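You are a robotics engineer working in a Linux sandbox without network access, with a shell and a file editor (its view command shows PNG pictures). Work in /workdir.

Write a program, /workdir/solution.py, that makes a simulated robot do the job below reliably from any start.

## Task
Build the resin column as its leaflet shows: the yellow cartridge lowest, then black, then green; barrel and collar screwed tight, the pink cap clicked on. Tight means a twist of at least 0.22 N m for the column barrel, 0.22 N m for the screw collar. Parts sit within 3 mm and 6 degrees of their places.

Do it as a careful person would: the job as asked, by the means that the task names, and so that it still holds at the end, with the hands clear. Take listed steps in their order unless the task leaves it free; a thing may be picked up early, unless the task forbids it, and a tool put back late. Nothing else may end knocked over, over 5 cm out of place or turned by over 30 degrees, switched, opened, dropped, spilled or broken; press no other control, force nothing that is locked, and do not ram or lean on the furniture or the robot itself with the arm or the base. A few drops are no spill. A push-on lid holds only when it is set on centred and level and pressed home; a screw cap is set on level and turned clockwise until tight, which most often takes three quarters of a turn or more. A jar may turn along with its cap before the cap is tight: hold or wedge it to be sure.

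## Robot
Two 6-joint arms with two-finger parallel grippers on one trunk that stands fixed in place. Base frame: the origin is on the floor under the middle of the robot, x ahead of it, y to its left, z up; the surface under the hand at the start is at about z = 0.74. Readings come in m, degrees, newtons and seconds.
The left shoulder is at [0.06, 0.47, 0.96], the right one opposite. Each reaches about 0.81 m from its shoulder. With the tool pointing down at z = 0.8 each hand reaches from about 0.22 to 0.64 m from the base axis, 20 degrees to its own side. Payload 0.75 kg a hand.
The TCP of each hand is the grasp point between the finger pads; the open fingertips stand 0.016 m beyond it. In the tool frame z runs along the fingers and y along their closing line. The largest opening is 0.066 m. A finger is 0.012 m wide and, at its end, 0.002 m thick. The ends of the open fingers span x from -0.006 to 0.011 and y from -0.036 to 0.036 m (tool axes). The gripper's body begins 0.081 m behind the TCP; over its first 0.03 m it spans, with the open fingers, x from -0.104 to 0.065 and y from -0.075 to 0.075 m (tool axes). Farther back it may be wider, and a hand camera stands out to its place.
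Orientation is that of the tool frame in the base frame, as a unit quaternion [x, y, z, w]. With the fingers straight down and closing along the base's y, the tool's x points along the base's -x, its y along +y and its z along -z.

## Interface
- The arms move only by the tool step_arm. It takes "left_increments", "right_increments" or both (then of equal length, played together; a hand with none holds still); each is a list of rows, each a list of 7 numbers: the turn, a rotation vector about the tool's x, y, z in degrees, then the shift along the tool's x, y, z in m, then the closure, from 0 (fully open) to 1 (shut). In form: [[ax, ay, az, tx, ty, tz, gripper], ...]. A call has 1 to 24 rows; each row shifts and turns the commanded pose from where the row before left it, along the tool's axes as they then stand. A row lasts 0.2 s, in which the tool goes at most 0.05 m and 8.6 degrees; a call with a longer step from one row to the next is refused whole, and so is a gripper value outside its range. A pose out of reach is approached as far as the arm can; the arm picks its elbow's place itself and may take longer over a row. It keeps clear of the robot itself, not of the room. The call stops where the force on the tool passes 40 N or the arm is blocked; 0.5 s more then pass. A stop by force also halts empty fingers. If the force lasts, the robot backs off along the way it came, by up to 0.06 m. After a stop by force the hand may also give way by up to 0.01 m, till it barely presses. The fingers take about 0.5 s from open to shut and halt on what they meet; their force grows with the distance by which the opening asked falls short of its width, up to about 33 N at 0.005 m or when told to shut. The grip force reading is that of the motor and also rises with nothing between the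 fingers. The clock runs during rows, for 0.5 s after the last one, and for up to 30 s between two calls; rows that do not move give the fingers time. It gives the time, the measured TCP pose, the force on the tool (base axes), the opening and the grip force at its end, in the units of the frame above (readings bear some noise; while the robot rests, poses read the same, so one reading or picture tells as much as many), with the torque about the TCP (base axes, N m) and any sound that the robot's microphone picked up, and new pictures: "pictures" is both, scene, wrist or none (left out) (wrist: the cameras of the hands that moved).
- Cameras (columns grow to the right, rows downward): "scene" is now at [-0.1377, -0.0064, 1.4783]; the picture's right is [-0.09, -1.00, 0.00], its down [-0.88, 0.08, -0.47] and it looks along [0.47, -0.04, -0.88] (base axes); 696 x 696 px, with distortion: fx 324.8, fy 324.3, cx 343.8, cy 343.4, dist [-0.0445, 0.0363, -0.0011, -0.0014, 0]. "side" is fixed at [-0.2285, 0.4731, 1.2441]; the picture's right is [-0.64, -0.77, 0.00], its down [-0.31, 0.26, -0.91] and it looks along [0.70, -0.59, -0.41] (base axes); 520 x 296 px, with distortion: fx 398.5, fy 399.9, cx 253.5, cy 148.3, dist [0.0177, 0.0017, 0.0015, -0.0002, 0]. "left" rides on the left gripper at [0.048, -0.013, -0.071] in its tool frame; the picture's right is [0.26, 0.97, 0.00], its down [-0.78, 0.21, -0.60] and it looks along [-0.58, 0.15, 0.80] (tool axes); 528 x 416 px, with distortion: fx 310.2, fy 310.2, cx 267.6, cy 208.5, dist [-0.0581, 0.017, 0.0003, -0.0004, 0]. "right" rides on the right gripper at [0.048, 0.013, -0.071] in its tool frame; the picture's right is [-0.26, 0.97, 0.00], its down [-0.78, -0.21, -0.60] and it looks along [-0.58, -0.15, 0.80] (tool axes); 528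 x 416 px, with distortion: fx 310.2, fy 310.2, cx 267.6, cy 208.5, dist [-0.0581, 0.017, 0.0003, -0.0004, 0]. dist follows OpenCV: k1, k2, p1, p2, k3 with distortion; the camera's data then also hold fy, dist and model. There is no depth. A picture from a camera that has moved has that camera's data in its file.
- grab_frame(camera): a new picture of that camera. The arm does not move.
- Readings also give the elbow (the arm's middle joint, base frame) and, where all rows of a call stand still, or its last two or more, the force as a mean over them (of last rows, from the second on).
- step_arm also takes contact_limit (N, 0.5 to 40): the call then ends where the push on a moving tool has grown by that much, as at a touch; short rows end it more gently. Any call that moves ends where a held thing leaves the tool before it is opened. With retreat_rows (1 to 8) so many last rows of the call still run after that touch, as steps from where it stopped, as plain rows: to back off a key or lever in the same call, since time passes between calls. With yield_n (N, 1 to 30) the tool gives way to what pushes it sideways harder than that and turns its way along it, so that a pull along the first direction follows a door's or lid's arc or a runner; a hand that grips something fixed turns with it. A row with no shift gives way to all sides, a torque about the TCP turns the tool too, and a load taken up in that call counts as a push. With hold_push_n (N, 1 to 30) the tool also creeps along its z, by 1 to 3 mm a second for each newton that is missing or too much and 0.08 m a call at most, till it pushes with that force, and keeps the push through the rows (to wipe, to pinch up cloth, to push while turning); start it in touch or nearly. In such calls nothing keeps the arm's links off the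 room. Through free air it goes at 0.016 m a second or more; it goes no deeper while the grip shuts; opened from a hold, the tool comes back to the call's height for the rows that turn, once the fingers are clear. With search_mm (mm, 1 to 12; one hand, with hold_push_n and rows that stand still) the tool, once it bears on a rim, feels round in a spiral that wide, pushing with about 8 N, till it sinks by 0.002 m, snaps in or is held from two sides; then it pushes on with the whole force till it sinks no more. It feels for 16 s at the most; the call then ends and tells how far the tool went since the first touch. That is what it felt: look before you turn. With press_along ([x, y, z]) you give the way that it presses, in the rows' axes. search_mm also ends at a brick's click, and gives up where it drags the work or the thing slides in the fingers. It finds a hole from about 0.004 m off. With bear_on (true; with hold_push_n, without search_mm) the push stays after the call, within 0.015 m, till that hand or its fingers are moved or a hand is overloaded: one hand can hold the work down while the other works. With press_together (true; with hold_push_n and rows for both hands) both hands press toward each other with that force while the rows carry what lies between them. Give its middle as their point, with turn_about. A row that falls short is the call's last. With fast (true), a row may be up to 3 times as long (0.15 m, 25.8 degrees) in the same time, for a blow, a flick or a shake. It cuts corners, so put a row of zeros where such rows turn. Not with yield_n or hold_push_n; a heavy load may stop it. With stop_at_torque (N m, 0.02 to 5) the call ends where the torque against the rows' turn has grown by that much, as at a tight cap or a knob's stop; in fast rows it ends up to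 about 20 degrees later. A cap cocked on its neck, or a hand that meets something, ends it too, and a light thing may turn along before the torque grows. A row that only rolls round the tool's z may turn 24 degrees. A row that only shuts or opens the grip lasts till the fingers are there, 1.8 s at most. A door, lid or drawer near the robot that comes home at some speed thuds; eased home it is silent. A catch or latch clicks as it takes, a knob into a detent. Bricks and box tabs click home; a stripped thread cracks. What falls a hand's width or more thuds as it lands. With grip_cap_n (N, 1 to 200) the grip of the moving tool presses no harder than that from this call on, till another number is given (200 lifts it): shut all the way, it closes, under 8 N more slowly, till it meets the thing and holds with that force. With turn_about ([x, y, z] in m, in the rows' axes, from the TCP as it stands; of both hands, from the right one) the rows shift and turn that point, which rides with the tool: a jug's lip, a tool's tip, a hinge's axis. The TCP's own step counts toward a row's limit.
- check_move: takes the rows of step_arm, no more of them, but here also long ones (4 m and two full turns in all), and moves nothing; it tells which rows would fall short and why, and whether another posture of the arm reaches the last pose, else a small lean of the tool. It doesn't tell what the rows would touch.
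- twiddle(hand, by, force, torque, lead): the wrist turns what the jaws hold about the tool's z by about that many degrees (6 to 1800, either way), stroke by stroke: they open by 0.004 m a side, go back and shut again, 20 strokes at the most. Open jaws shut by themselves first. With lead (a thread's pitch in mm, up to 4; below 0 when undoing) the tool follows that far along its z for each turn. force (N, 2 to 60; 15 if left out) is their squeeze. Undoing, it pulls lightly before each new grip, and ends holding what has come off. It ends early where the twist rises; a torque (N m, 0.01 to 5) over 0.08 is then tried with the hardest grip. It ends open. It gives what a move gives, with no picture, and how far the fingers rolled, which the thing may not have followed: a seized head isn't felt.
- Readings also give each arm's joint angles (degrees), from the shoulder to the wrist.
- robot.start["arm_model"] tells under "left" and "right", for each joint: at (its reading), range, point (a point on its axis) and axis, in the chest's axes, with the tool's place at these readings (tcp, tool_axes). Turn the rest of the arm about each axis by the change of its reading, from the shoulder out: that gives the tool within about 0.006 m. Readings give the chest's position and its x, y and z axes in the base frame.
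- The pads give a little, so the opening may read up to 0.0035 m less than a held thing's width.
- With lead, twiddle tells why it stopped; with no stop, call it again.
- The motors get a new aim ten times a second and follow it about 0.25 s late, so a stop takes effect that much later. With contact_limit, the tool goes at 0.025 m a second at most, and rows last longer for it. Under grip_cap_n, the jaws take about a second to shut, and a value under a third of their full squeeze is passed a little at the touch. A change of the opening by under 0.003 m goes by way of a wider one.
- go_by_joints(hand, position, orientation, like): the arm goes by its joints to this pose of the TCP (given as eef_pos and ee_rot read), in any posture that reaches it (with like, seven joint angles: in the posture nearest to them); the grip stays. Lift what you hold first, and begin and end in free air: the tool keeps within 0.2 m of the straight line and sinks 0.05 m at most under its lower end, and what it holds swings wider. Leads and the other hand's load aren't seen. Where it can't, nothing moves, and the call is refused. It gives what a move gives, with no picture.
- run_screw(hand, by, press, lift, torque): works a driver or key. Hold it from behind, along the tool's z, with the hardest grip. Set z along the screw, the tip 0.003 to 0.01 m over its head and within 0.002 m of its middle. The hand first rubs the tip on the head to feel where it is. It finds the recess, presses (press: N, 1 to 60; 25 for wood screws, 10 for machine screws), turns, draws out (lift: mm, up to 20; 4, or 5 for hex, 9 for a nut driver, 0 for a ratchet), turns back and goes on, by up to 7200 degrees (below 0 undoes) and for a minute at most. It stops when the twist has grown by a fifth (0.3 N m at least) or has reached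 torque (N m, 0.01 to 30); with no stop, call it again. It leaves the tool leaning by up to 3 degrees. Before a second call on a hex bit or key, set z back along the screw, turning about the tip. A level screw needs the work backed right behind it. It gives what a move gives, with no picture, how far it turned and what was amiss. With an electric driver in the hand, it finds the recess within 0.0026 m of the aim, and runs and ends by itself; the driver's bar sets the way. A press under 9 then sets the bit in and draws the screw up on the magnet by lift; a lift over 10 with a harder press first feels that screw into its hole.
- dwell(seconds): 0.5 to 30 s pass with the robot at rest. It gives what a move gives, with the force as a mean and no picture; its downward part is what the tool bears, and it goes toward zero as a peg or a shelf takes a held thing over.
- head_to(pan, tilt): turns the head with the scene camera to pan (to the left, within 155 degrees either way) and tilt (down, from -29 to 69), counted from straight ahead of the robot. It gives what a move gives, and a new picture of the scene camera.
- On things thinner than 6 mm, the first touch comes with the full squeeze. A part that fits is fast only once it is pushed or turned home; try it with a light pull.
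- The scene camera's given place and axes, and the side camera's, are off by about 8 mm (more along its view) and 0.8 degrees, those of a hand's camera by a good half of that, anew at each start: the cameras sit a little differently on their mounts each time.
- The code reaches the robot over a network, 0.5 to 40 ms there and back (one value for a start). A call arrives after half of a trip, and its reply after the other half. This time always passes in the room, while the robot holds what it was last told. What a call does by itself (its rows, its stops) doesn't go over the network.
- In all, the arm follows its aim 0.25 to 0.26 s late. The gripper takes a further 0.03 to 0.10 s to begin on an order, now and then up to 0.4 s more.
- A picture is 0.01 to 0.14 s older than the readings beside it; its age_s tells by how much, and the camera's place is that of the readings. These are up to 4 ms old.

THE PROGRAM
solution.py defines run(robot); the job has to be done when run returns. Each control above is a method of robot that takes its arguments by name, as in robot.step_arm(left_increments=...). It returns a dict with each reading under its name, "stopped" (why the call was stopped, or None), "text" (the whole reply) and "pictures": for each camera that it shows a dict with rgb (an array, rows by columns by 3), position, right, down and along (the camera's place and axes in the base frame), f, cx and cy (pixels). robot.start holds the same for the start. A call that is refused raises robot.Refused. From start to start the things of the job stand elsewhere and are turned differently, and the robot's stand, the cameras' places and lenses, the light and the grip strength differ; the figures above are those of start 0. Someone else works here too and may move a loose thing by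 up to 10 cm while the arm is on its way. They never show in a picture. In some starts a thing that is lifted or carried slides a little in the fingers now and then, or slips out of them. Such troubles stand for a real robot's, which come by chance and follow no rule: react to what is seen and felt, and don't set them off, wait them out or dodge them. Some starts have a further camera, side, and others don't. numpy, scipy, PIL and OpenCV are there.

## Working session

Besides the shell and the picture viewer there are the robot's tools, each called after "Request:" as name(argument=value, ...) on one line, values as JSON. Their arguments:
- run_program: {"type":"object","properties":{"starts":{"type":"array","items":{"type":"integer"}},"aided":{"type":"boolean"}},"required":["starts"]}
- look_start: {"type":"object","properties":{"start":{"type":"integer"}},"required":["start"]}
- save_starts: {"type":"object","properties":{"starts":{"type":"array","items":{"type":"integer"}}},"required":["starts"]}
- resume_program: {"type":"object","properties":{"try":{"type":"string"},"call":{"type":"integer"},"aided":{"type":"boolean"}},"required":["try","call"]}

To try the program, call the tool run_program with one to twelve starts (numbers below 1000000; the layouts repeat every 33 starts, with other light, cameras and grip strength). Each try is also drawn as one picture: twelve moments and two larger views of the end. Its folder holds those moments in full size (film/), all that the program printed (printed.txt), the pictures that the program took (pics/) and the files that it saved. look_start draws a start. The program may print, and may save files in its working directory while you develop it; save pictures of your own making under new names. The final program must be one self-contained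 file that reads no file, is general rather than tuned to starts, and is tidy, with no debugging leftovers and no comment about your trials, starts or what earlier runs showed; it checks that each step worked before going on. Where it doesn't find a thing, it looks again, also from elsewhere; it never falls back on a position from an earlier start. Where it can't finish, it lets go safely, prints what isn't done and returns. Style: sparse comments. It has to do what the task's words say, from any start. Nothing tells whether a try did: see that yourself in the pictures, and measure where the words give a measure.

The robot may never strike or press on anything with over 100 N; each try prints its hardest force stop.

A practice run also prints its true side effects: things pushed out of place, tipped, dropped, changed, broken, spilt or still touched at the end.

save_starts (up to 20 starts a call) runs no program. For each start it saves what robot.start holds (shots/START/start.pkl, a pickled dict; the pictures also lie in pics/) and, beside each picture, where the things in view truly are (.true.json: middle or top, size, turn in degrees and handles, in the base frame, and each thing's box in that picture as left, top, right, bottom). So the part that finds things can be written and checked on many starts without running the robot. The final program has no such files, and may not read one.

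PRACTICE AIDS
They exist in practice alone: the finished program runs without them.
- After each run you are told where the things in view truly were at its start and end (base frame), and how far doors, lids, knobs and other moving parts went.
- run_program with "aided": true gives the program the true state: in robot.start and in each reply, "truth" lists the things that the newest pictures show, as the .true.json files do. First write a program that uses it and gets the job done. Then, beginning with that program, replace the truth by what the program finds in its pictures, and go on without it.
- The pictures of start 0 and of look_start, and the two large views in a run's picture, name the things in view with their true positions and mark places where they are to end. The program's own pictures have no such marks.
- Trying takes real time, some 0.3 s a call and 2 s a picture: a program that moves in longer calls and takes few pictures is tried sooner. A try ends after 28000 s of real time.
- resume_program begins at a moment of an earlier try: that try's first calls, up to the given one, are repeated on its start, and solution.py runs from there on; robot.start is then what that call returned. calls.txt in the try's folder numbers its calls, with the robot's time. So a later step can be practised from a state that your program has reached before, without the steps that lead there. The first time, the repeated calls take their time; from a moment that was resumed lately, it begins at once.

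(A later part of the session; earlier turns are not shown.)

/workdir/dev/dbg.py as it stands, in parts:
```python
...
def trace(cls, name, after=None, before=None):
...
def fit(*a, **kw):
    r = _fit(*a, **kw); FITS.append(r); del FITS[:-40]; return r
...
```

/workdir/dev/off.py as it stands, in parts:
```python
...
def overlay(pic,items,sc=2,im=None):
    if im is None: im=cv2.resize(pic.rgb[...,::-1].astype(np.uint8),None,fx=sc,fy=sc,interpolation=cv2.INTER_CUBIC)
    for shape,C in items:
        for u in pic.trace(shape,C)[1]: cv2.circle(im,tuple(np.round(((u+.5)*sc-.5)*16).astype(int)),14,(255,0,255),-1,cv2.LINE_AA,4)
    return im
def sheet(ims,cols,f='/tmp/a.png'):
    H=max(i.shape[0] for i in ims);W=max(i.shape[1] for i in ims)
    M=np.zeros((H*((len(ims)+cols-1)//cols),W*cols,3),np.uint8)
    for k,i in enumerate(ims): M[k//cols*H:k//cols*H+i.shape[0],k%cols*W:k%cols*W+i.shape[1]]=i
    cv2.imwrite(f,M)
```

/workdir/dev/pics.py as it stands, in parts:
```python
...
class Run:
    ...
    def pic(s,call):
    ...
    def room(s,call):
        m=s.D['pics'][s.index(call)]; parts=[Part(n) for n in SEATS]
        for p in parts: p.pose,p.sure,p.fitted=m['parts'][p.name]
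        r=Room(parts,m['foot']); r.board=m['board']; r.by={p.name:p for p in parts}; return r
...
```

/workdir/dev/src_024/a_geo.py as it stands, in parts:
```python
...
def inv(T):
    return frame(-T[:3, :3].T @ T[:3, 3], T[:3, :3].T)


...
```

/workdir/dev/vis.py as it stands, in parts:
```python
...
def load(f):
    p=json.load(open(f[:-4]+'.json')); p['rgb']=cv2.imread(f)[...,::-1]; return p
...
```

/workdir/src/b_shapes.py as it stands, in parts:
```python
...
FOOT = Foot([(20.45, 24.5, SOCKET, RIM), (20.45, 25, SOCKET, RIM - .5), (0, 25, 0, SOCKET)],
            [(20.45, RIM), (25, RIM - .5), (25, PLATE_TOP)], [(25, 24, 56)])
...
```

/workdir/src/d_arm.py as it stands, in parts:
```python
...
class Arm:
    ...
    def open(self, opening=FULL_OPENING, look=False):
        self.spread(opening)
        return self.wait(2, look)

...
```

```bash
cd /workdir && cat src/d_arm.py src/e_calib.py dev/dbg.py dev/pics.py dev/off.py dev/mkresume.py build.sh
```

```text
MOUNT = {'left': [48, -13, -71, -31.2, -23.96, 72.36], 'right': [48, 13, -71, -25.68, -33.37, 100.8]}
MAX_STRETCH = 594
FRICTION = np.array([.13, .7, .33, .15, .17, .12])  # degrees by which a sliding joint trails its aim
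STIFFNESS = np.array([92, 265, 227, 70, 165, 9.3])  # N m a radian
FULL_OPENING = 66.


class Setback(Exception):
    """A step went wrong and may be tried again."""


class Missing(Exception):
    """The job cannot go on."""


def sag(q):
    forearm = np.cos(np.radians(q[1] + q[2] - 90))
    hand = np.cos(np.radians(q[1] + q[2] - 90 + q[4] * np.cos(np.radians(q[3]))))
    return np.array([0, .43 * np.sin(np.radians(q[1])) + .8 * forearm + .2 * hand,
                     .42 * forearm + .3 * hand, 0, .15 * hand, 0])


class Arm:
    """One arm. q are its joints as read; the true tool and camera follow from the calibrated offsets."""

    def __init__(self, robot, name):
        self.robot, self.name, self.side = robot, name, np.sign(SHOULDER[name][1])
        self.errors = np.zeros(12)
        self.held = self.grasp = self.grey = None
        self.closure, self.clicks = 0., 0
        self.take(robot.start)

    @property
    def mount(self):
        return step(MOUNT[self.name]) @ step(self.errors[6:])

    @property
    def pose(self):
        return self.true(self.q)

    @property
    def gripping(self):
        return abs(self.opening - self.held.width + .5) < 4

    def true(self, q):
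        return forward(self.name, q + self.errors[:6])

    def joints(self, T):
        return inverse(self.name, T) - self.errors[:6]

    def take(self, reply):
        self.reply = reply
        axes = Rotation.from_quat(reply[self.name + '_ee_rot']).as_matrix()
        self.q = inverse(self.name, frame(1000 * np.array(reply[self.name + '_eef_pos']), axes))
        self.opening = 1000 * reply[self.name + '_opening']
        self.roll_torque = axes[:, 2] @ reply[self.name + '_wrist_torque']
        self.clicks += 'click' in reply['text'] or 'snap' in reply['text']

    def anchor(self):
        """Gives the arm an absolute aim, so that the steps that follow can be counted from it."""
        T = forward(self.name, self.q - sag(self.q))
        position, quaternion = (T[:3, 3] / 1000).round(4), Rotation.from_matrix(T[:3, :3]).as_quat().round(3)
        self.aim = frame(1000 * position, Rotation.from_quat(quaternion).as_matrix())
        self.take(self.robot.go_by_joints(hand=self.name, position=position.tolist(), orientation=quaternion.tolist(),
                                          like=self.reply[self.name + '_joint angles']))

    def jacobian(self, q, point):
        """Motion of a point of the tool frame (mm) and of the tool's axes (degrees) for a degree of each joint."""
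        T = self.true(q)
        moved = [self.true(q + d) for d in np.eye(6) / 100]
        return 100 * np.array([np.r_[put(B, point) - put(T, point), T[:3, :3] @ unstep(inv(T) @ B)[3:]] for B in moved]).T

    def strain(self, q, point, push, twist=0):
        """Joint leads that press a point down with push (N) and twist it clockwise (N m)."""
        J = self.jacobian(q, point)
        return -np.degrees((np.degrees(J[2]) / 1000 * push + J[5] * twist) / STIFFNESS)

    def send(self, rows, look=False, **options):
        for i in range(0, len(rows), 24):
            pictures = 'wrist' if look and i + 24 >= len(rows) else 'none'
            batch = [row + [self.closure] for row in rows[i:i + 24]]
            self.take(self.robot.step_arm(**{self.name + '_increments': batch}, pictures=pictures, **options))
            if self.reply['stopped']:
                why = self.reply['stopped']
                self.anchor()
                raise Setback(why)
        return Picture(self.reply['pictures'][self.name], self) if look else None

    def play(self, targets, look=False, **options):
        """Aims the joints at each target in turn, with the sag allowed for; may return a picture."""
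        rows = []
        for q in targets:
            B = forward(self.name, q - sag(q))
            for left in range(int(max(span(self.aim, B) / [48, 8.3])) + 1, 0, -1):
                x = unstep(inv(self.aim) @ blend(self.aim, B, 1 / left))
                turn, shift = x[3:].round(2), (x[:3] / 1000).round(4)  # the robot's own resolution
                rows.append([*turn.tolist(), *shift.tolist()])
                self.aim = self.aim @ step(np.r_[1000 * shift, turn])
        return self.send(rows, look, **options)

    def follow(self, poses, look=False, push=0, **options):
        """Goes through the poses, one a row, leading each joint by its friction."""
        path = np.array([self.q] + [self.joints(T) for T in poses])
        lead, targets = np.zeros(6), []
        for q, change in zip(path[1:], np.diff(path, axis=0)):
            lead = np.where(abs(change) > .02, np.sign(change) * FRICTION, lead)
            extra = self.strain(q, [0, 0, TIP], push) if push else 0
            targets += [q - change + .8 * lead + extra] * (not targets) + [q + lead + extra]
        return self.play(targets + targets[-1:] + [path[-1]], look, **options)

    def go(self, *waypoints, speed=120, look=False, **options):
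        poses, A = [], self.pose
        for B in waypoints:
            n = int(max(span(A, B) * [1, 4]) / speed * 5) + 2
            poses += [self.within(blend(A, B, s * (.5 + s * (1.5 - s)))) for s in np.arange(1, n + 1) / n]
            A = B
        return self.follow(poses, look, **options)

    def within(self, T):
        w = T[:3, 3] - HAND * T[:3, 2] - SHOULDER[self.name]
        excess = np.linalg.norm(w) - MAX_STRETCH - 4
        return frame(-max(excess, 0) * unit(w * [1, 1, 0])) @ T

    def settle(self, point, goal, level=.5, height=.8, tries=10):
        """Nudges the big joints till a point of the tool frame is at the goal."""
        trim = np.zeros(3)
        for attempt in range(tries):
            miss = goal - put(self.pose, point)
            if np.hypot(miss[0], miss[1]) < level * (1 + attempt / tries) and abs(miss[2]) < height:
                return True
            J = self.jacobian(self.q, point)[:3, :3]
            turn = np.linalg.solve(J, miss)
            needed = np.linalg.norm(J * turn / [[level], [level], [height]], axis=0) > .6
            trim = .7 * trim + .3 * turn * needed * (attempt > 0)
            lead = (np.sign(turn) * FRICTION[:3] + trim) * needed
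            target = self.q + np.r_[turn, 0, 0, 0]
            self.play([target + np.r_[lead, 0, 0, 0]] * 2 + [target])
        return False

    def wait(self, rows=1, look=False, **options):
        return self.send([[0.] * 6] * rows, look, **options)

    def spread(self, opening=FULL_OPENING):
        """Sets the opening that the fingers take during the next rows."""
        self.closure = float(np.clip(1 - opening / FULL_OPENING, 0, 1))

    def open(self, opening=FULL_OPENING, look=False):
        self.spread(opening)
        return self.wait(2, look)

    def shut(self, force, look=False):
        self.closure = 1.
        return self.wait(2, look, grip_cap_n=force)

    def let_go(self):
        part, self.held = self.held, None
        part.pose, part.sure = self.pose @ self.grasp, False
        self.open(part.opening)
        self.go(self.within(frame(35 * UP) @ self.pose), speed=70)
        self.spread()


ERROR_SPREAD = np.array([1, .7, .7, 2, 1, 1.5, 3, 3, 7, .5, .5, .5])
VIEW_NOISE = np.diag([.15, .15, .15, .08, .08, .08]) ** 2


class Calibration:
    """Joint offsets, camera mounts and the foot's pose, from all sightings of the foot and the fingers."""

    def __init__(self, arms, foot):
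        self.arms, self.guess = arms, foot
        self.place = np.zeros(4)
        self.sightings, self.misfit = [], 0

    @property
    def foot(self):
        return self.guess @ step([*self.place[:3], 0, 0, self.place[3]])

    def expected(self, arm, q):
        return inv(arm.mount) if q is None else inv(arm.true(q) @ arm.mount) @ self.foot

    def add(self, picture, shape, reach=0, others=()):
        """Adds a sighting of the foot (or of the fingers); tells whether the shape was there."""
        q = None if isinstance(shape, Fingers) else picture.q
        C = self.expected(picture.arm, q)
        if reach:
            C = picture.shift(shape, C, reach, others)
        spread = [4, 4, 4, 1.5, 1.5, 1.5] if reach else [1, 1, 1, .5, .5, .5]
        bands = (24, 12, 6, 3, 2) if q is None else (10, 5, 3, 2) if reach else (4, 2)
        agreement, C = fit(shape, [picture], C, spread, bands, others, camera=np.eye(4))
        H, g, edges = picture.evidence(shape, C, 2, others)
        if agreement < .5 or edges.sum() < 30:
            return False
        soften = np.linalg.inv(np.eye(6) + H @ VIEW_NOISE)
        self.sightings.append((picture.arm, q, C, soften @ H, soften @ g))
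        self.solve()
        return True

    def solve(self):
        def assign(x):
            self.place = x[24:]
            for i, arm in enumerate(self.arms):
                arm.errors = x[12 * i:12 * i + 12]

        def misfits(x):
            assign(x)
            return np.array([unstep(inv(C) @ self.expected(arm, q)) for arm, q, C, _, _ in self.sightings])

        x = np.concatenate([arm.errors for arm in self.arms] + [self.place])
        stiffness = 1 / np.r_[ERROR_SPREAD, ERROR_SPREAD, 20, 20, 8, 3] ** 2
        for _ in range(2):
            now = misfits(x)
            slopes = np.stack([(misfits(x + d) - now) * 100 for d in np.eye(len(x)) / 100], -1)
            H, g = np.diag(stiffness), -stiffness * x
            for (_, _, _, h, b), J, e in zip(self.sightings, slopes, now):
                H, g = H + J.T @ h @ J, g + J.T @ (b - h @ e)
            x = x + np.linalg.solve(H, g)
        self.misfit = np.linalg.norm(misfits(x)[:, :2], axis=1).max()


import pickle, time, traceback
np.set_printoptions(precision=2, suppress=True, linewidth=200)
LOGF = open('log.txt', 'w')
DATA = dict(pics=[], snaps=[])
TRUTH = {}
STATE = dict(calls=0, clock=0., job=None, verbose=0)
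TN = {'yellow cartridge': 'resin cartridge', 'black cartridge': 'carbon cartridge', 'green cartridge': 'guard cartridge'}


def log(*a):
    print('[%d %.0f]' % (STATE['calls'], STATE['clock']), *[round(float(x), 2) if isinstance(x, (float, np.floating)) else x for x in a], file=LOGF, flush=True)


def truth(name):
    t = TRUTH.get(TN.get(name, name))
    return 'T%s t%s z%s y%s @%d' % ([round(v * 1000) for v in t['centre']], t['tilt'], [round(v * 1000) for v in t['foot_top_z']], t['yaw'], t['call']) if t else ''


class Spy:
    def __init__(self, robot):
        self.robot, self.Refused = robot, robot.Refused
        self.start = robot.start
        self.see(robot.start)

    def see(self, r):
        STATE['clock'] = r.get('clock', STATE['clock'])
        for t in r.get('truth') or []:
            TRUTH[t['name']] = dict(t, call=STATE['calls'])
        extra = [l for l in r.get('text', '').split('\n') if l and not l.startswith(('clock', 'left', 'right', 'chest', 'head pan', 'stops so far')) and 'icture' not in l]
        if extra and STATE['calls']:
            log('   REPLY', ' | '.join(extra)[:300])

    def __getattr__(self, name):
        def call(**kw):
            r = getattr(self.robot, name)(**kw)
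            STATE['calls'] += 1
            self.see(r)
            return r
        return call


_init = Picture.__init__
def _picture(self, data, arm=None):
    _init(self, data, arm)
    self.call = STATE['calls']
    if arm:
        room = STATE['job'].room
        DATA['pics'].append(dict(call=self.call, arm=arm.name, q=self.q, opening=arm.opening, errors=arm.errors.copy(), grey=arm.grey,
                                 held=arm.held and arm.held.name, grasp=None if arm.held is None else arm.grasp.copy(),
                                 foot=room.foot, board=room.board, truth={k: v for k, v in TRUTH.items() if 'top' not in k},
                                 parts={p.name: (p.pose, p.sure, p.fitted) for p in room.parts}))
Picture.__init__ = _picture


def trace(cls, name, after=None, before=None):
    f = getattr(cls, name)
    def wrapped(self, *a, **kw):
        if before: before(self, *a, **kw)
        r = f(self, *a, **kw)
        if after: after(self, r, *a, **kw)
        return r
    setattr(cls, name, wrapped)


def pose_text(T):
    return 'none' if T is None else '%s tilt %.1f' % (T[:3, 3].round(1), tilt_of(T))
def off(h):
    T = inv(frame(h.axis[:3, 3])) @ h.arm.pose @ h.arm.grasp
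    return np.r_[T[:3, 3], np.degrees(T[:2, 2])]
def felt(arm):
    return 'F%s M%s roll %.2f open %.1f' % (arm.reply[arm.name + '_force'], arm.reply[arm.name + '_wrist_torque'], arm.roll_torque, arm.opening)
def found_text(part, m):
    return '%.2f %s' % (m.score, 'none' if m.pose is None else '%s tilt %.1f' % (put(m.pose, part.shape.middle).round(1), tilt_of(m.pose)))

trace(Scout, 'spot_foot', lambda s, r: log('scene foot', pose_text(r), truth('column foot')))
trace(Scout, 'calibrate', lambda s, r, arm, c: log('calibrated', arm.name, r, len(c.sightings), c.misfit, arm.errors, c.foot[:3, 3]))
trace(Scout, 'survey', lambda s, r, arm, v: log('survey', arm.name, [p.call for p in r]))
trace(Scout, 'place', lambda s, r, p, T: log('place', p.name, p.centre.round(1), 'tilt %.1f' % tilt_of(p.pose), truth(p.name)))
trace(Scout, 'locate', before=lambda s, p: log('LOCATE', p.name))
trace(Finder, 'closely', lambda s, r, p, v, pt: log('closely', p.name, pt.round(0), found_text(p, r), truth(p.name)))
trace(Finder, 'follow_up', lambda s, r, p, v: log('seen', p.name, found_text(p, r), (r.pose - p.pose)[:3, 3], truth(p.name)))
trace(Scout, 'face_column', lambda s, r, p: log('column', unstep(inv(s.room.foot) @ r[1]), s.room.foot[:3, 3], truth('column foot')))
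MOUNTED = []
trace(Finder, 'mounted', lambda s, r, p, pic, T: MOUNTED.append('%.0f:%.2f' % (r.pose[2, 3] - s.room.foot[2, 3], r.score)))
trace(Scout, 'inspect', lambda s, r, p: log('inspect', p.name, pose_text(r), ' '.join(MOUNTED), truth(p.name)), lambda s, p: MOUNTED.clear())
trace(Finder, 'dropped_in', lambda s, r, p, pic, T: log('dropped in', p.name, r, likeness(p, T, [pic], s.casing), overflow(p, T, [pic])))
def _shut_before(arm, *a, **kw): STATE['shut'] = arm.pose
trace(Arm, 'shut', lambda arm, r, f: log('shut', f, (arm.pose - STATE['shut'])[:3, 3], 'open %.1f' % arm.opening), _shut_before)
trace(Arm, 'settle', lambda arm, r, point, goal, *a: log('settle', r, put(arm.pose, point) - goal))
trace(Planner, 'plan', lambda s, r, p, **kw: (r is None or not kw.get('tall')) and log('PLAN', p.name, kw or '', r and '%s cost %.0f tilt %d az %d turn %.0f sweep %d %s' % (r.arm.name, r.cost, r.tilt, r.azimuth, r.turn, r.sweep, pose_text(r.spot))))
trace(Planner, 'any_pinch', lambda s, r, p: log('PINCH', p.name, r and (r[0].name, r[1][:3, 3].round(1), r[1][:3, 2], r[1][:3, 1]), p.pose[:3, 2]))
trace(Planner, 'firm_grip', lambda s, r, arm, p: log('firm', r[0], r[1]))
FITS = []
_fit = fit
def fit(*a, **kw):
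    r = _fit(*a, **kw); FITS.append(r); del FITS[:-40]; return r
def _gauge_before(h, p): STATE['grasp'] = h.arm.grasp; FITS.clear()
trace(Hand, 'gauge', lambda h, r, p: log('gauge', unstep(inv(STATE['grasp']) @ h.arm.grasp), '%.2f/%.2f' % (FITS[0].score, best(FITS[1:]).score), 'z %.1f' % h.height, 'open %.1f' % h.arm.opening, truth(h.part.name)), _gauge_before)
trace(Hand, 'align', lambda h, r, z: log('align', (h.axis - h.room.foot)[:3, 3], FITS[-1].score))
trace(Hand, 'hover', lambda h, r, z, l: log('hover', z, off(h)))
trace(Hand, 'enter', lambda h, r, z: log('entered', z, off(h)))
trace(Hand, 'sink', lambda h, r, z: log('sunk', z, off(h), felt(h.arm)))
trace(Hand, 'swing', before=lambda h, a, b, f: log('stroke', h.part.turned, off(h), felt(h.arm), 'next', f))
for _n in ('twist', 'click'):
    trace(Hand, _n, lambda h, r, *a: (STATE.update(verbose=0), log('result', r, h.part.fast)), lambda h, *a: STATE.update(verbose=h))
def _play_before(arm, *a, **kw): STATE['pose'] = arm.pose
def _play_after(arm, r, *a, **kw):
    if STATE['verbose']:
        log('  strain', off(STATE['verbose']), 'gave %.2f' % unstep(inv(STATE['pose']) @ arm.pose)[5], felt(arm))
trace(Arm, 'play', _play_after, _play_before)
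trace(Arm, 'let_go', before=lambda arm: log('let go', arm.held.name))
trace(Job, 'put_away', before=lambda s, arm: log('PUT AWAY', arm.held.name))
trace(Job, '__init__', lambda s, r, robot: STATE.update(job=s))
_setback = Setback.__init__
def _noted(self, *a): _setback(self, *a); log('SETBACK', *a)
Setback.__init__ = _noted
_run = run


def run(robot):
    try:
        _run(Spy(robot))
    except Exception as e:
        log(traceback.format_exc()); print(repr(e)[:200])
    finally:
        log('END', *['\n   %s %s' % (p.name, truth(p.name)) for p in STATE['job'].parts])
        pickle.dump(DATA, open('data.pkl', 'wb'))
exec(open('/workdir/dev/off.py').read())
from PIL import Image
import os
TN = {'yellow cartridge': 'resin cartridge', 'black cartridge': 'carbon cartridge', 'green cartridge': 'guard cartridge'}
def folder(name): return '/workdir/data/'+name if os.path.exists('/workdir/data/'+name) else '/workdir/runs/'+name
class Run:
    def __init__(s, name):
        s.name=name; s.D=pickle.load(open(f'{folder(name)}/data.pkl','rb'))
        s.files=[f for f in sorted(glob.glob(f'{folder(name)}/pics/*.png'),key=lambda f:(int(f.split('/')[-1].split('_')[0]),f)) if '/000_' not in f and 'scene' not in f and 'side' not in f]
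        s.log=open(f'{folder(name)}/log.txt').read().split('\n')
    def index(s,call): return next(i for i,p in enumerate(s.D['pics']) if p['call']>=call)
    def find(s,text,n=0): return s.calls(text)[n]
    def calls(s,text): return [int(l[1:].split()[0]) for l in s.log if text in l and l[0]=='[']
    def pic(s,call):
        i=s.index(call); m=s.D['pics'][i]; f=s.files[i]
        d=json.load(open(f[:-3]+'json')); d['rgb']=np.array(Image.open(f).convert('RGB'))
        arm=Arm.__new__(Arm); arm.name=m['arm']; arm.errors=m['errors']; arm.q=m['q']; arm.opening=m['opening']
        arm.held=m['held'] and Part(m['held']); arm.grasp=m['grasp']; arm.grey=m.get('grey')
        if arm.grey is None and 'grey' in m:
            late=[p for p in s.D['pics'] if p['arm']==arm.name and p['grey'] is not None]
            if late: arm.grey=late[0]['grey']; arm.errors=late[0]['errors']
        p=Picture(d,arm); p.meta=m; p.file=f; return p
    def room(s,call):
        m=s.D['pics'][s.index(call)]; parts=[Part(n) for n in SEATS]
        for p in parts: p.pose,p.sure,p.fitted=m['parts'][p.name]
        r=Room(parts,m['foot']); r.board=m['board']; r.by={p.name:p for p in parts}; return r
def crop(p,c,half,size=400,im=None,sc=1):
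    im=p.rgb[...,::-1].astype(np.uint8) if im is None else im
    M=np.array([[1,0,0],[0,1,0.]])*size/(2*half*sc); M[:,2]=size/2-(np.array(c)+.5)*size/(2*half)
    return cv2.warpAffine(im,M,(size,size),flags=cv2.INTER_CUBIC)
def around(p,point,mm=45,size=400,items=()):
    c=put(inv(p.pose),point); im=overlay(p,[(s,inv(p.pose)@T) for s,T in items],3) if items else None
    return crop(p,p.pixels(c)[0],mm*310/c[2],size,im,3 if items else 1)
import pickle,glob,json,sys,time
for _f in sorted(glob.glob('/workdir/src/[a-y]_*.py')): exec(compile(open(_f).read(),_f,'exec'))
np.set_printoptions(precision=2,suppress=True,linewidth=200)
class Fake:
    def __init__(s,start): s.start=start
def overlay(pic,items,sc=2,im=None):
    if im is None: im=cv2.resize(pic.rgb[...,::-1].astype(np.uint8),None,fx=sc,fy=sc,interpolation=cv2.INTER_CUBIC)
    for shape,C in items:
        for u in pic.trace(shape,C)[1]: cv2.circle(im,tuple(np.round(((u+.5)*sc-.5)*16).astype(int)),14,(255,0,255),-1,cv2.LINE_AA,4)
    return im
def sheet(ims,cols,f='/tmp/a.png'):
    H=max(i.shape[0] for i in ims);W=max(i.shape[1] for i in ims)
    M=np.zeros((H*((len(ims)+cols-1)//cols),W*cols,3),np.uint8)
    for k,i in enumerate(ims): M[k//cols*H:k//cols*H+i.shape[0],k%cols*W:k%cols*W+i.shape[1]]=i
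    cv2.imwrite(f,M)
# mkresume.py RUN CALL -> dev/state.py
import sys,pickle,base64,os
name,call=sys.argv[1],int(sys.argv[2])
f='/workdir/data/'+name if os.path.exists('/workdir/data/'+name) else '/workdir/runs/'+name
D=pickle.load(open(f+'/data.pkl','rb'))['pics']
m=next((p for p in D if p['call']>call),D[-1]); last=[p for p in D if p['call']<=call][-1]
arms={}
for p in D:
    if p['grey'] is not None and p['arm'] not in arms: arms[p['arm']]=(p['errors'],p['grey'])
cal={p['arm']:p['errors'] for p in D}
for a in ('left','right'):
    if a not in arms: arms[a]=(cal[a],list(arms.values())[0][1])
first=next(p for p in D if all(v[0] is not None for v in p['parts'].values()))
rails=[[*first['parts'][n][0][:2,3],25] for n in ('large frit','seal ring','small frit')]
S=dict(arms=arms,foot=m['foot'],board=m['board'],parts=m['parts'],rails=rails,active=last['arm'],truth=m['truth'])
open('/workdir/dev/state.py','w').write('''

import base64
S = pickle.loads(base64.b64decode(%r))
def _build(job):
    for k, v in S['truth'].items(): TRUTH.setdefault(k, v)
    for arm in job.arms:
        arm.errors, arm.grey = S['arms'][arm.name]
        arm.anchor()
        if arm.name == S['active']: job.scout.active = arm
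    job.room.foot, job.room.board, job.room.rails = S['foot'], S['board'], np.array(S['rails'])
    for p in job.parts:
        p.pose, p.sure, p.fitted = S['parts'][p.name]; p.fast = p.fitted
    job.assemble()
Job.build = _build
'''%base64.b64encode(pickle.dumps(S)))
#!/bin/bash
# build.sh [extra dev files]
cd /workdir; cat src/[a-y]_*.py "$@" > solution.py; python -m py_compile solution.py && wc -l solution.py
```

```bash
cd /workdir && cat src/f_plan.py; ls data | tail -20; ls dev
```

```text
# Where each part is pinched: height on the part, its width there, depth behind the fingertips, force.
GRIPS = {
    'large frit': (2.3, 40, .5, 12), 'seal ring': (1.8, 40, .5, 12), 'small frit': (2.3, 32, .5, 12),
    'yellow cartridge': (23, 32, 3.5, 15), 'black cartridge': (23, 32, 3.5, 15), 'green cartridge': (23, 32, 3.5, 15),
    'column barrel': (101, 40, 3.5, 20), 'column head': (25, 13, 3.5, 15),
    'screw collar': (12, 50, 3.5, 20), 'luer cap': (10, 13, 2.5, 15),
}
COLOURS = {
    'large frit': 'cream', 'seal ring': 'red', 'column barrel': 'clear', 'yellow cartridge': 'yellow',
    'black cartridge': 'black', 'green cartridge': 'green', 'small frit': 'cream', 'column head': 'white',
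    'screw collar': 'blue', 'luer cap': 'pink',
}
# Height of each part's underside in the finished column, over the foot's underside.
SEATS = {
    'large frit': 46, 'seal ring': 50, 'column barrel': 53, 'yellow cartridge': 53, 'black cartridge': 83,
    'green cartridge': 113, 'small frit': 143, 'column head': 149, 'screw collar': 146.5, 'luer cap': 183,
}
# Height of the underside as the part meets what it goes into or over; the barrel's top for the others.
MOUTHS = {'large frit': RIM, 'seal ring': RIM, 'column barrel': RIM, 'screw collar': 162, 'luer cap': 191}
BARREL_TOP = 159
PITCH, RUN_DOWN = 2, 745  # of the threads: mm a turn, and the degrees that bring a part down on its seat
CHASSIS_FRONT, CHASSIS_TOP = 198, 835
JOINT_LOW, JOINT_HIGH = np.array([-170, -85, 10, -165, -100, -168]), np.array([170, 80, 150, 165, 118, 168])

Move = namedtuple('Move', 'cost arm tilt azimuth spot turn sweep')
NO_MOVE = Move(np.inf, *[None] * 6)


class Part:
    def __init__(self, name):
        self.name, self.shape, self.seat = name, SHAPES[name], SEATS[name]
        self.height, self.width, self.depth, self.force = GRIPS[name]
        self.mouth = MOUTHS.get(name, BARREL_TOP)
        self.paint = COLOURS[name]
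        self.thin = self.shape.height < 6
        self.screwed = name in ('column barrel', 'screw collar')
        self.outer = self.screwed or name == 'column head'
        self.pose = None
        self.sure = self.fitted = self.fast = False
        self.turned, self.failed_grasps = 0, []

    @property
    def centre(self):
        return put(self.pose, self.shape.middle)

    @property
    def opening(self):
        return min(self.width + 16, FULL_OPENING)

    def doubt(self, arm, T):
        """A cost on grasps like those that have failed."""
        return 60 * sum(by is arm and (span(A, T) < 20).all() for by, A in self.failed_grasps)

    def level(self, more=0):
        """The height of a screwed part's underside after so many more degrees."""
        return self.seat + max(0, RUN_DOWN - self.turned - more) / 360 * PITCH

    def hold(self, azimuth, tilt):
        """The tool's pose in the part's frame."""
        pinch = [3.3 + 3.9 * np.clip(tilt / 20, -1, 1) * self.thin, 0, TIP - self.depth]
        return frame([0, 0, self.height], lean(azimuth, tilt)) @ frame(-np.array(pinch))


def allowed(q):
    return (q > JOINT_LOW).all() and (q < JOINT_HIGH).all() and abs(q[4]) > 12


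@lru_cache
def hand_spheres(opening):
    balls = []
    for side in (-1, 1):
        for d in (1, 5, 11, 20, 32, 46, 62, 80):
            r = .9 + .168 * min(d, 60)
            y = side * (opening / 2 + .097 * d + r)
            balls += [[x, y, TIP - d, r] for x in np.linspace(r - 1.65 - .354 * min(d, 60), 8.18 + .202 * d - r, 3)]
    balls += [[x, y, -102, 22] for x in (-14, 14) for y in (-56, -28, 0, 28, 56)]
    balls += [[x, y, z, 25] for x in (-50, -80) for y in (-9, 9) for z in (-106, -132)]
    balls += [[-96, y, -89, 11] for y in (-20, 0, 20)]
    balls += [[48, y, -73, 19] for y in (-13, 13)] + [[0, 0, z, 40] for z in (-140, -170, -200)]
    return np.array(balls, float)


class Room:
    """What the hands have to keep clear of."""

    def __init__(self, parts, foot=None):
        self.parts = parts
        self.foot = self.board = foot
        self.rails = np.zeros((0, 3))

    @property
    def axis(self):
        return frame(self.foot[:3, 3])

    def floor(self, points, margin=0):
        """The height of the table, the board or the foot's plate under the points."""
        board = (abs(put(inv(self.board), points)[..., :2] + [30, 0]) - [135, 270]).max(-1) < margin
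        plate = abs(put(inv(self.foot), points)[..., :2]).max(-1) - PLATE < margin
        return self.board[2, 3] + np.where(plate, PLATE_TOP, -BOARD * ~board)

    def off_axis(self, point):
        return np.linalg.norm((point - self.foot[:3, 3])[..., :2], axis=-1)

    def flat(self, T, radius):
        return np.ptp(self.floor(put(T, circle(radius, 0, 12)[0]))) == 0

    def move_foot(self, T):
        self.foot = frame([*T[:2, 3], self.board[2, 3]], rot([0, 0, unstep(T)[5]]))
        for part in self.parts:
            if part.fitted:
                part.pose = self.axis @ upright(part.seat)

    def posts(self, ignore=()):
        """Upright cylinders round everything: x, y, radius, top."""
        x, y, z = self.foot[:3, 3]
        posts = [[x, y, 25, z + RIM], [*put(self.foot, [-35, 0, 0])[:2], 12, z + 36]]
        for part in self.parts:
            if part.pose is not None and part not in ignore:
                points = put(part.pose, part.shape.rims)
                reach = np.hypot(*(points[:, :2] - part.centre[:2]).T).max()
                posts.append([*part.centre[:2], reach, points[:, 2].max()])
        return np.array(posts)

    def clearance(self, arm, T, balls, posts, strays=()):
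        """Gaps from the hand at T to posts and chassis, to the table (strays may be anywhere) and to the leaflet."""
        q = arm.joints(T)
        elbow = SHOULDER[arm.name] + UPPER * (rot([0, 0, q[0]]) @ rot([0, q[1], 0]))[:, 2]
        forearm = np.linspace(T[:3, 3] - HAND * T[:3, 2], elbow, 8)
        points = np.r_[put(T, balls[:, :3]), forearm]
        radii = np.r_[balls[:, 3], np.full(8, 36)]
        aside = np.linalg.norm(points[:, None, :2] - posts[:, :2], axis=2) - posts[:, 2]
        above = points[:, 2:] - posts[:, 3]
        gaps = np.where((aside > 0) & (above > 0), np.hypot(aside, above), np.maximum(aside, above))
        chassis = np.maximum(points[:, 0] - CHASSIS_FRONT, points[:, 2] - CHASSIS_TOP)
        x, y, z = (points - self.board[:3, 3]).T
        off_plate = self.off_axis(points) + radii > 65
        on_rails = (np.linalg.norm(points[:, None, :2] - self.rails[:, :2], axis=2) < self.rails[:, 2] + 10).any(1)
        clutter = np.max([45 * (abs(y) > 285), 10 * (on_rails & (radii > 10)),
                          max([part.shape.height for part in strays] + [0]) * off_plate], 0)
        table = points[:, 2] - self.floor(points, radii + 1) - clutter
        leaflet = 125 + .4 * z - x
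        return [(gap - radii).min() for gap in (np.minimum(gaps.min(1), chassis), table, leaflet)]

    def cost(self, arm, T, opening, posts, lifts=(0, 25)):
        """How awkward it is to work at T; infinite where it cannot be done."""
        raised = [frame(lift * UP) @ T for lift in lifts]
        far = max(stretch(arm.name, A) for A in raised)
        q = arm.joints(T)
        if far > MAX_STRETCH or not allowed(q):
            return np.inf
        balls = hand_spheres(opening)
        things, table, leaflet = np.min([self.clearance(arm, A, balls, posts) for A in raised], 0)
        if things < 3 or table < .3:
            return np.inf
        return (max(0, far - 570) + 2 * max(0, 15 - things) + 1.5 * max(0, -leaflet) + max(0, 35 - abs(q[4]))
                + .1 * abs(q[5]) + .1 * abs(q[3]))

    def roomy(self, arm, T):
        """Whether the arm can take what it holds to T."""
        gaps = self.clearance(arm, T, hand_spheres(arm.held.width), self.posts([arm.held]))
        return stretch(arm.name, T) < MAX_STRETCH + 4 and allowed(arm.joints(T)) and min(gaps[:2]) > 0

    def route(self, arm, B):
        """Waypoints to B: up, across at the lowest height that is clear, and down."""
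        A, balls = arm.pose, hand_spheres(FULL_OPENING)
        if arm.held:
            balls = np.r_[balls, np.pad(put(arm.grasp, arm.held.shape.rims), ((0, 0), (0, 1)))]
        posts = self.posts([arm.held])
        loose = [part for part in self.parts if not (part.fitted or part.turned or part is arm.held)]
        for z in np.arange(max(A[2, 3], B[2, 3]), 1150, 15):
            ends = [arm.within(frame((z - T[2, 3]) * UP) @ T) for T in (A, B)]
            n = int(np.linalg.norm(unstep(inv(A) @ B) * [1, 1, 1, 2, 2, 2]) / 15) + 2
            path = [arm.within(blend(*ends, s)) for s in np.linspace(0, 1, n)]
            gaps = np.array([self.clearance(arm, T, balls, posts, loose)[:2] for T in path])
            if (gaps.min(0) >= np.minimum(12, gaps[[0, -1]].min(0) - .5)).all() and gaps.min() > 2:
                break
        return [T for T, end in zip(ends, (A, B)) if abs(T[2, 3] - end[2, 3]) > 1] + [B]


class Planner:
    """Chooses the arm and the grasp, and a spot to set a part down where it can't be fitted in one go."""

    def __init__(self, arms, room):
        self.arms, self.room = arms, room

    def grasp(self, arm, part, pose, tilt, posts):
        """The cheapest azimuth for holding the part at this pose: (cost, azimuth)."""
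        options = [(np.inf, 0)]
        for azimuth in range(-180, 180, 15):
            T = pose @ part.hold(azimuth, tilt)
            if T[2, 2] < -.5 and abs(T[2, 1]) < .4:
                cost = self.room.cost(arm, T, part.opening, posts) + 60 * abs(T[2, 1]) + part.doubt(arm, T)
                options.append((cost, azimuth))
        return min(options)

    def fitting(self, arm, part, tilt, posts):
        """The cheapest way to bring the part to the column: (cost, azimuth, degrees to turn from there)."""
        turns = bearing(arm.name, self.room.foot[:3, 3]) + np.arange(60, -61, -10)
        mouth = self.room.axis @ upright(part.mouth)
        costs = [self.room.cost(arm, mouth @ part.hold(turn, tilt), part.opening, posts, (5, 15)) for turn in turns]
        steps = range(4, 12) if part.screwed else [0]
        return min((max(costs[i:i + n + 1]) + (400 / n if n else 0) + .3 * tilt + 2 * max(0, tilt - 30), turns[i], 10 * n)
                   for n in steps for i in range(len(turns) - n))

    def direct(self, part, pose, posts, endings):
        moves = []
        for (arm, tilt), (cost, turn, sweep) in endings.items():
            if cost < np.inf:
                more, azimuth = self.grasp(arm, part, pose, tilt, posts)
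                moves.append(Move(cost + more, arm, tilt, azimuth, None, turn, sweep))
        return min(moves, key=lambda move: move.cost, default=NO_MOVE)

    def spots(self, posts):
        """A few free places on the board, the handiest first."""
        grid = put(self.room.board, [[x, y, 0] for x in range(-135, 70, 15) for y in range(-225, 226, 15)])
        taken = np.array([*posts[:, :3], *self.room.rails, [*self.room.foot[:2, 3], 72]])
        free = (np.linalg.norm(grid[:, None, :2] - taken[:, :2], axis=2) - taken[:, 2]).min(1)
        far = np.max([np.linalg.norm(grid - shoulder, axis=1) for shoulder in SHOULDER.values()], 0)
        chosen = []
        for i in np.argsort(far - 5 * np.minimum(free, 55)):
            if free[i] > 32 and len(chosen) < 4 and all(np.linalg.norm(grid[i] - spot) > 50 for spot in chosen):
                chosen.append(grid[i])
        return chosen

    def relays(self, part, posts, endings, lying):
        tilts = [side * t for side in (1, -1) for t in (range(45, 140, 15) if lying else range(10, 56, 5))]
        picks = {(arm, t): self.grasp(arm, part, part.pose, t, posts) for arm in self.arms for t in tilts}
        for spot in self.spots(posts):
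            for yaw in range(0, 360, 45) if lying else [0]:
                pose = frame(spot)
                if lying:
                    pose = frame(spot + part.shape.radius * UP, rot([0, 0, yaw]) @ rot([0, 90, 0]))
                    pose = pose @ frame(-part.shape.middle)
                    onward = min(self.grasp(arm, part, pose, t, posts)[0] for arm in self.arms for t in (-45, 45))
                else:
                    onward = self.direct(part, pose, posts, endings).cost
                for (arm, tilt), (cost, azimuth) in picks.items():
                    if cost + onward < np.inf:
                        more, turn = self.grasp(arm, part, pose, tilt, posts)
                        yield Move(cost + more + onward + 45, arm, tilt, azimuth, pose, turn, 0)

    def firm_grip(self, arm, part):
        """The azimuth and tilt for the last twist: steep, so that the wrist's roll gives it and feels it."""
        posts, straight = self.room.posts([part]), bearing(arm.name, self.room.foot[:3, 3])
        seat = self.room.axis @ upright(part.seat)
        return min(product(straight + np.arange(-30, 31, 10), range(0, 50, 5)), key=lambda grip: (
            self.room.cost(arm, seat @ part.hold(*grip), part.opening, posts, (6,))
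            + 4 * grip[1] + .5 * abs(grip[0] - straight)))

    def any_pinch(self, part):
        """The arm and tool pose for just getting hold of the part: across it or, if it is stubby, end to end."""
        posts, axis = self.room.posts([part]), part.pose[:3, 2]
        stubby = abs(part.shape.height - part.width) < 4
        options = []
        for arm, azimuth, tilt, cant in product(self.arms, range(-180, 180, 8), range(-45, 51, 5), (-12, 0, 12)):
            R = lean(azimuth, tilt) @ rot([cant, 0, 0])
            askew = np.degrees(np.arcsin(min(1, abs(R[:, 1] @ axis))))
            ends = stubby and askew > 45
            askew = 90 - askew if ends else askew
            point = part.centre if stubby else put(part.pose, part.height * UP)
            point = point + part.width / 3 * UP * stubby * (ends or abs(axis[2]) > .8)
            T = frame(point, R) @ frame([-3.3 - 3 * np.clip(tilt / 20, -1, 1), 0, 1.5 - TIP])
            if askew < 22:
                cost = self.room.cost(arm, T, part.opening - 4, posts) + 2 * askew + abs(cant) + part.doubt(arm, T)
                options.append((cost, arm, T))
        cost, arm, T = min(options, key=lambda option: option[0])
        return (arm, T) if cost < np.inf else None

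    def plan(self, part, tall=False, aside=False):
        """The next move for the part. Tall: as if it were its turn; aside: to a spot in any case."""
        parts = self.room.parts
        posts = self.room.posts(parts[:parts.index(part) + 1] if tall else [part])
        endings = {(arm, t): self.fitting(arm, part, t, posts) for arm in self.arms for t in range(10, 46, 5)}
        if tall:
            posts = np.r_[posts, [[*self.room.foot[:2, 3], 25, self.room.foot[2, 3] + part.mouth]]]
        best = NO_MOVE if aside else self.direct(part, part.pose, posts, endings)
        for lying in (False, True):
            if best.cost > (1e6 if lying else 90):
                best = min([best, *self.relays(part, posts, endings, lying)], key=lambda move: move.cost)
        return best if best.cost < np.inf else None
022_start13
022_start17
022_start20
022_start22
022_start23
022_start25
022_start28
022_start30
022_start4
022_start7
023_start35
023_start4
024_start35
024_start4
027_start11
027_start12
027_start20
027_start25
027_start26
027_start4
a2.py
a3.py
boxpnp.py
cal1.py
cal2.py
cal3.py
cam.py
cap1.py
cap2.py
cap3.py
case.py
crop.py
dbg.py
dyn.py
e1.py
e10.py
e11.py
e12.py
e2.py
e3.py
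e4.py
e5.py
e6.py
e7.py
e8.py
e9.py
fing.py
kin.py
lib0.py
mkresume.py
mont.py
off.py
pics.py
plan2.py
plantest.py
probe.py
prof.py
s1.py
src_020
src_022
src_024
state.py
sub.py
t1.py
t2.py
tq.py
trust.py
v1.py
vis.py
x1.py
x2.py
x3.py
x4.py
```

```bash
cd /workdir && cut -c1-220 data/027_start26/log.txt | sed -n 1,200p | grep -v "place\|survey" | head -110
```

```text
[5 8] scene foot [575.7  11.4 748. ] tilt 0.0 T[570, 20, 778] t0 z[748, 807] y-90.0 @3
[20 56] calibrated right True 9 1.24 [ 0.24  0.29 -0.06 -3.69 -1.39  0.6   0.8   0.8  -3.03  0.11  0.11  0.07] [583.68   9.85 744.53]
[36 107] calibrated left True 18 1.39 [-0.53 -0.01  0.33  1.51 -2.05  0.44 -1.19  1.08 11.68  0.05  0.06 -0.1 ] [575.59  18.68 746.65]
[36 107] LOCATE black cartridge
[39 140] closely black cartridge [589. 111. 760.] 0.38 [588.4 111.2 761.8] tilt 0.5 T[583, 112, 764] t0 z[749, 779] y-73.0 @39
[39 140] PLAN large frit  left cost 50 tilt 35 az -90 turn -41 sweep 0 none
[41 154] seen large frit 0.70 [474.9 133.8 757.4] tilt 0.1 [ 0.15  0.2  -0.45] T[470, 135, 761] t0 z[759, 763] y-90.0 @41
[42 156] seen large frit 0.63 [474.8 134.1 758.1] tilt 0.2 [-0.11  0.31  0.68] T[470, 135, 761] t0 z[759, 763] y-90.0 @42
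[43 158] settle True [1.04 0.39 0.16]
[44 160] shut 12 [ 0.58 -0.18  0.13] open 38.5
[45 162] gauge [ 0.36  0.3   0.03  1.65 -0.62  0.  ] 0.63/0.62 z 30.7 open 38.5 T[471, 136, 782] t2 z[780, 785] y-90.0 @45
[46 167] gauge [-0.23  0.34  0.04 -0.17 -0.01 -0.  ] 0.54/0.54 z 73.6 open 38.5 T[568, 19, 825] t1 z[822, 827] y-41.0 @46
[47 168] gauge [-0.28 -0.1   0.13  0.01  0.25 -0.  ] 0.56/0.55 z 64.1 open 38.5 T[569, 20, 815] t1 z[813, 818] y-41.0 @47
[47 168] align [-0.3   0.08  0.74] 0.76
[55 178] settle True [-0.52  0.09  0.64]
[56 179] gauge [ 0.2   0.14 -0.08 -0.09 -0.1   0.  ] 0.61/0.60 z 59.9 open 38.5 T[569, 19, 811] t2 z[809, 814] y-41.0 @56
[56 179] hover 58.8 [ 0.05 -1.02 59.88  0.3  -0.43]
[56 179] let go large frit
[59 186] column [ 0.43 -0.87  0.5  -0.01 -0.01  0.15] [575.59  18.68 746.65] T[570, 20, 778] t0 z[748, 807] y-90.0 @59
[59 186] dropped in large frit True 0.79 0.01
[59 186] inspect large frit [ 0.  0. 46.] tilt 0.0  T[570, 20, 797] t0 z[795, 799] y-41.0 @59
[59 186] PLAN seal ring  left cost 54 tilt 35 az -60 turn -41 sweep 0 none
[60 189] seen seal ring 0.69 [475.7 -97.6 758. ] tilt 0.2 [ 0.77 -0.98 -0.54] T[470, -95, 760] t0 z[758, 761] y-90.0 @60
[61 191] seen seal ring 0.65 [475.2 -97.  758.9] tilt 0.1 [-0.46  0.65  0.88] T[470, -95, 760] t0 z[758, 761] y-90.0 @61
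[64 196] settle True [ 0.58 -0.35  0.29]
[65 197] shut 12 [-0.37 -0.16 -0.04] open 38.5
[66 199] gauge [ 0.08  0.21  0.32 -0.29 -0.16 -0.  ] 0.64/0.61 z 28.7 open 38.5 T[468, -94, 778] t0 z[776, 779] y-90.0 @66
[67 204] gauge [-0.02 -0.05  0.19  0.48  0.44  0.  ] 0.63/0.63 z 75.1 open 38.5 T[570, 22, 825] t1 z[823, 826] y-71.0 @67
[68 206] gauge [-0.07 -0.05 -0.03  0.08  0.29  0.  ] 0.65/0.65 z 62.7 open 38.5 T[570, 20, 813] t1 z[811, 815] y-71.0 @68
[68 206] align [-0.44  0.35  0.66] 0.59
[70 209] settle True [ 0.08 -0.33  0.15]
[71 209] gauge [-0.22 -0.04  0.12  0.49  0.04  0.  ] 0.62/0.62 z 59.1 open 38.5 T[569, 20, 809] t1 z[807, 811] y-71.0 @71
[71 209] hover 58.8 [-0.13 -0.2  59.14 -0.32 -0.29]
[71 209] let go seal ring
[74 215] column [-0.11  0.2   0.2   0.    0.   -0.1 ] [575.59  18.68 746.65] T[570, 20, 778] t0 z[748, 807] y-90.0 @74
[74 215] dropped in seal ring True 0.87 0.0
[74 215] inspect seal ring [ 0.  0. 50.] tilt 0.0  T[570, 20, 800] t0 z[799, 802] y-71.0 @74
[74 215] PLAN column barrel  left cost 129 tilt 40 az -30 turn -11 sweep 60 none
[75 219] seen column barrel 0.53 [655.5 162.5 800.2] tilt 0.1 [1.36 0.78 0.11] T[650, 163, 802] t0 z[749, 855] y179.0 @75
[76 221] seen column barrel 0.54 [655.4 162.4 800.3] tilt 0.2 [ 0.   -0.21  0.11] T[650, 163, 802] t0 z[749, 855] y179.0 @76
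[84 231] settle True [-0.85 -0.27 -0.02]
[85 233] shut 20 [ 0.08 -0.79  0.1 ] open 38.6
[86 235] gauge [-0.29  0.61  0.33  0.35 -0.02  0.  ] 0.46/0.46 z 21.0 open 38.6 T[650, 162, 822] t0 z[769, 875] y179.0 @86
[87 238] gauge [-0.2   0.02  0.05  0.01  0.02 -0.  ] 0.48/0.48 z 73.5 open 38.6 T[567, 18, 874] t0 z[821, 927] y-162.0 @87
[87 238] SETBACK the column is not where it was
[87 238] PUT AWAY column barrel
[90 246] let go column barrel
[93 252] column [-0.4  -0.15  0.03  0.01  0.01  0.39] [575.59  18.68 746.65] T[570, 20, 778] t0 z[748, 807] y-90.0 @93
[93 252] LOCATE column barrel
[98 278] closely column barrel [440.   4. 800.] 0.61 [440.    4.1 800.2] tilt 0.1 T[435, 5, 802] t0 z[749, 855] y-162.0 @98
[98 278] PLAN column barrel  left cost 135 tilt 40 az -15 turn -11 sweep 60 none
[99 289] seen column barrel 0.55 [439.    4.  800.1] tilt 0.1 [-0.98 -0.07 -0.16] T[435, 5, 802] t0 z[749, 855] y-162.0 @99
[100 290] seen column barrel 0.53 [438.8   4.  800.2] tilt 0.2 [-0.19 -0.14  0.18] T[435, 5, 802] t0 z[749, 855] y-162.0 @100
[102 294] settle True [-0.47 -0.81  0.76]
[103 295] shut 20 [-0.1  0.3  0.1] open 38.8
[104 297] gauge [ 0.07  1.18  0.43  0.62 -0.06  0.  ] 0.52/0.51 z 21.4 open 38.8 T[434, 5, 822] t1 z[769, 876] y-162.0 @104
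[105 300] gauge [-0.31  0.01 -0.01  0.05  0.22  0.  ] 0.48/0.48 z 74.4 open 38.8 T[571, 21, 875] t0 z[822, 928] y-158.0 @105
[105 300] SETBACK the column is not where it was
[105 300] PUT AWAY column barrel
[108 308] let go column barrel
[111 315] column [-0.08  0.13  0.07  0.01  0.    0.48] [575.59  18.68 746.65] T[570, 20, 778] t0 z[748, 807] y-90.0 @111
[111 315] LOCATE column barrel
[116 341] closely column barrel [441.   4. 800.] 0.60 [441.1   3.7 799.9] tilt 0.2 T[436, 5, 802] t0 z[749, 855] y-158.0 @116
[116 341] PLAN column barrel  left cost 135 tilt 40 az -15 turn -11 sweep 60 none
[117 351] seen column barrel 0.56 [439.9   3.3 800.1] tilt 0.2 [-1.04 -0.51  0.24] T[436, 5, 802] t0 z[749, 855] y-158.0 @117
[118 353] seen column barrel 0.49 [440.5   3.4 799.9] tilt 0.4 [ 0.78 -0.09 -0.2 ] T[436, 5, 802] t0 z[749, 855] y-158.0 @118
[122 359] settle True [-0.12 -0.34  0.93]
[123 360] shut 20 [-0.02 -0.12 -0.01] open 38.7
[124 362] gauge [-0.26  1.1   0.96  0.58 -0.07  0.  ] 0.51/0.51 z 21.2 open 38.7 T[435, 5, 822] t1 z[769, 875] y-158.0 @124
[125 365] gauge [-0.5   0.08  0.01  0.08  0.32  0.  ] 0.46/0.47 z 74.0 open 38.7 T[570, 21, 875] t1 z[821, 928] y-154.0 @125
[125 365] SETBACK the column is not where it was
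[125 365] PUT AWAY column barrel
[128 373] let go column barrel
[131 379] column [ 0.18 -0.1   0.14  0.01  0.    0.21] [575.59  18.68 746.65] T[570, 20, 778] t0 z[748, 807] y-90.0 @131
[131 379] LOCATE column barrel
[136 405] closely column barrel [440.   4. 800.] 0.61 [440.7   3.5 800.1] tilt 0.1 T[436, 4, 802] t0 z[748, 855] y-154.0 @136
[136 405] PLAN column barrel  left cost 135 tilt 40 az -15 turn -11 sweep 60 none
[137 415] seen column barrel 0.55 [439.6   3.4 800.3] tilt 0.1 [-1.08 -0.25  0.19] T[436, 4, 802] t0 z[748, 855] y-154.0 @137
[138 417] seen column barrel 0.53 [439.6   3.4 800.5] tilt 0.3 [-0.13 -0.07  0.19] T[436, 4, 802] t0 z[748, 855] y-154.0 @138
[140 420] settle True [-0.87 -0.03  0.84]
[141 421] shut 20 [ 0.11 -0.1   0.2 ] open 39.3
[142 423] gauge [-0.28  0.62  0.04  0.33 -0.06 -0.  ] 0.53/0.53 z 22.0 open 39.3 T[436, 4, 822] t1 z[769, 876] y-154.0 @142
[143 426] gauge [-0.14 -0.   -0.03  0.03  0.11  0.  ] 0.46/0.46 z 75.1 open 39.3 T[573, 20, 876] t0 z[823, 929] y-151.0 @143
[143 426] SETBACK the column is not where it was
[143 426] PUT AWAY column barrel
[146 434] let go column barrel
[149 440] column [-0.32 -0.34  0.08  0.01  0.01  0.38] [575.59  18.68 746.65] T[570, 20, 778] t0 z[748, 807] y-90.0 @149
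[149 440] LOCATE column barrel
[154 465] closely column barrel [440.   4. 800.] 0.62 [440.7   3.6 799.9] tilt 0.2 T[436, 4, 802] t0 z[748, 855] y-151.0 @154
[154 465] PLAN column barrel  left cost 135 tilt 40 az -15 turn -11 sweep 60 none
[155 476] seen column barrel 0.55 [439.5   3.8 800.2] tilt 0.1 [-1.17  0.17  0.32] T[436, 4, 802] t0 z[748, 855] y-151.0 @155
[156 478] seen column barrel 0.55 [439.4   3.8 800.3] tilt 0.1 [-0.13 -0.01  0.09] T[436, 4, 802] t0 z[748, 855] y-151.0 @156
[160 483] settle True [ 0.81  0.67 -0.14]
[161 484] shut 20 [-0.1 -0.2  0.2] open 38.9
[162 486] gauge [ 0.32 -0.49  0.37 -0.28 -0.15 -0.  ] 0.52/0.52 z 22.4 open 38.9 T[435, 6, 823] t1 z[770, 877] y-151.0 @162
[163 489] gauge [-0.24 -0.08 -0.04 -0.03  0.22  0.  ] 0.47/0.47 z 76.7 open 38.9 T[571, 20, 877] t0 z[824, 930] y-147.0 @163
[163 489] SETBACK the column is not where it was
[163 489] PUT AWAY column barrel
[166 497] let go column barrel
[169 503] column [0.22 0.07 0.08 0.01 0.   0.21] [575.59  18.68 746.65] T[570, 20, 778] t0 z[748, 807] y-90.0 @169
[169 503] LOCATE column barrel
[174 529] closely column barrel [442.   4. 800.] 0.59 [441.4   4.2 800. ] tilt 0.2 T[437, 5, 802] t0 z[748, 855] y-147.0 @174
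[174 529] PLAN column barrel  left cost 135 tilt 40 az -15 turn -11 sweep 60 none
[175 540] seen column barrel 0.56 [440.5   4.1 800.4] tilt 0.2 [-0.86 -0.26  0.46] T[437, 5, 802] t0 z[748, 855] y-147.0 @175
[176 542] seen column barrel 0.55 [440.1   4.1 800.5] tilt 0.3 [-0.48  0.06  0.09] T[437, 5, 802] t0 z[748, 855] y-147.0 @176
[180 547] settle True [ 0.13  0.04 -0.34]
[181 549] shut 20 [0.21 0.1  0.2 ] open 39.2
[182 551] gauge [ 0.09  0.17  0.    0.1  -0.11 -0.  ] 0.52/0.52 z 22.0 open 39.2 T[437, 4, 822] t0 z[769, 876] y-147.0 @182
[183 554] gauge [-0.17 -0.01 -0.06  0.02  0.16  0.  ] 0.46/0.46 z 76.7 open 39.2 T[572, 20, 877] t0 z[824, 930] y-143.0 @183
[183 554] SETBACK the column is not where it was
```

```bash
cd /workdir && cat > /tmp/t.py <<'E'
exec(open('/workdir/dev/pics.py').read())
R=Run('027_start26')
ims=[]
for c in (87,105):
    p=R.pic(c); room=R.room(c)
    C=inv(p.pose)@room.foot
    print(len(p.trace(FOOT,C)[0]), fit(FOOT,[p],room.foot,[1.5,1.5,.3,.05,.05,.3],(5,3,2)).score)
    ims.append(overlay(p,[(FOOT,C),(p.load[0],inv(p.mount)@p.load[1])],2)[:,:])
sheet([cv2.resize(i,None,fx=.75,fy=.75) for i in ims],2)
E
python /tmp/t.py
```

```text
0 0.0
0 0.0
```

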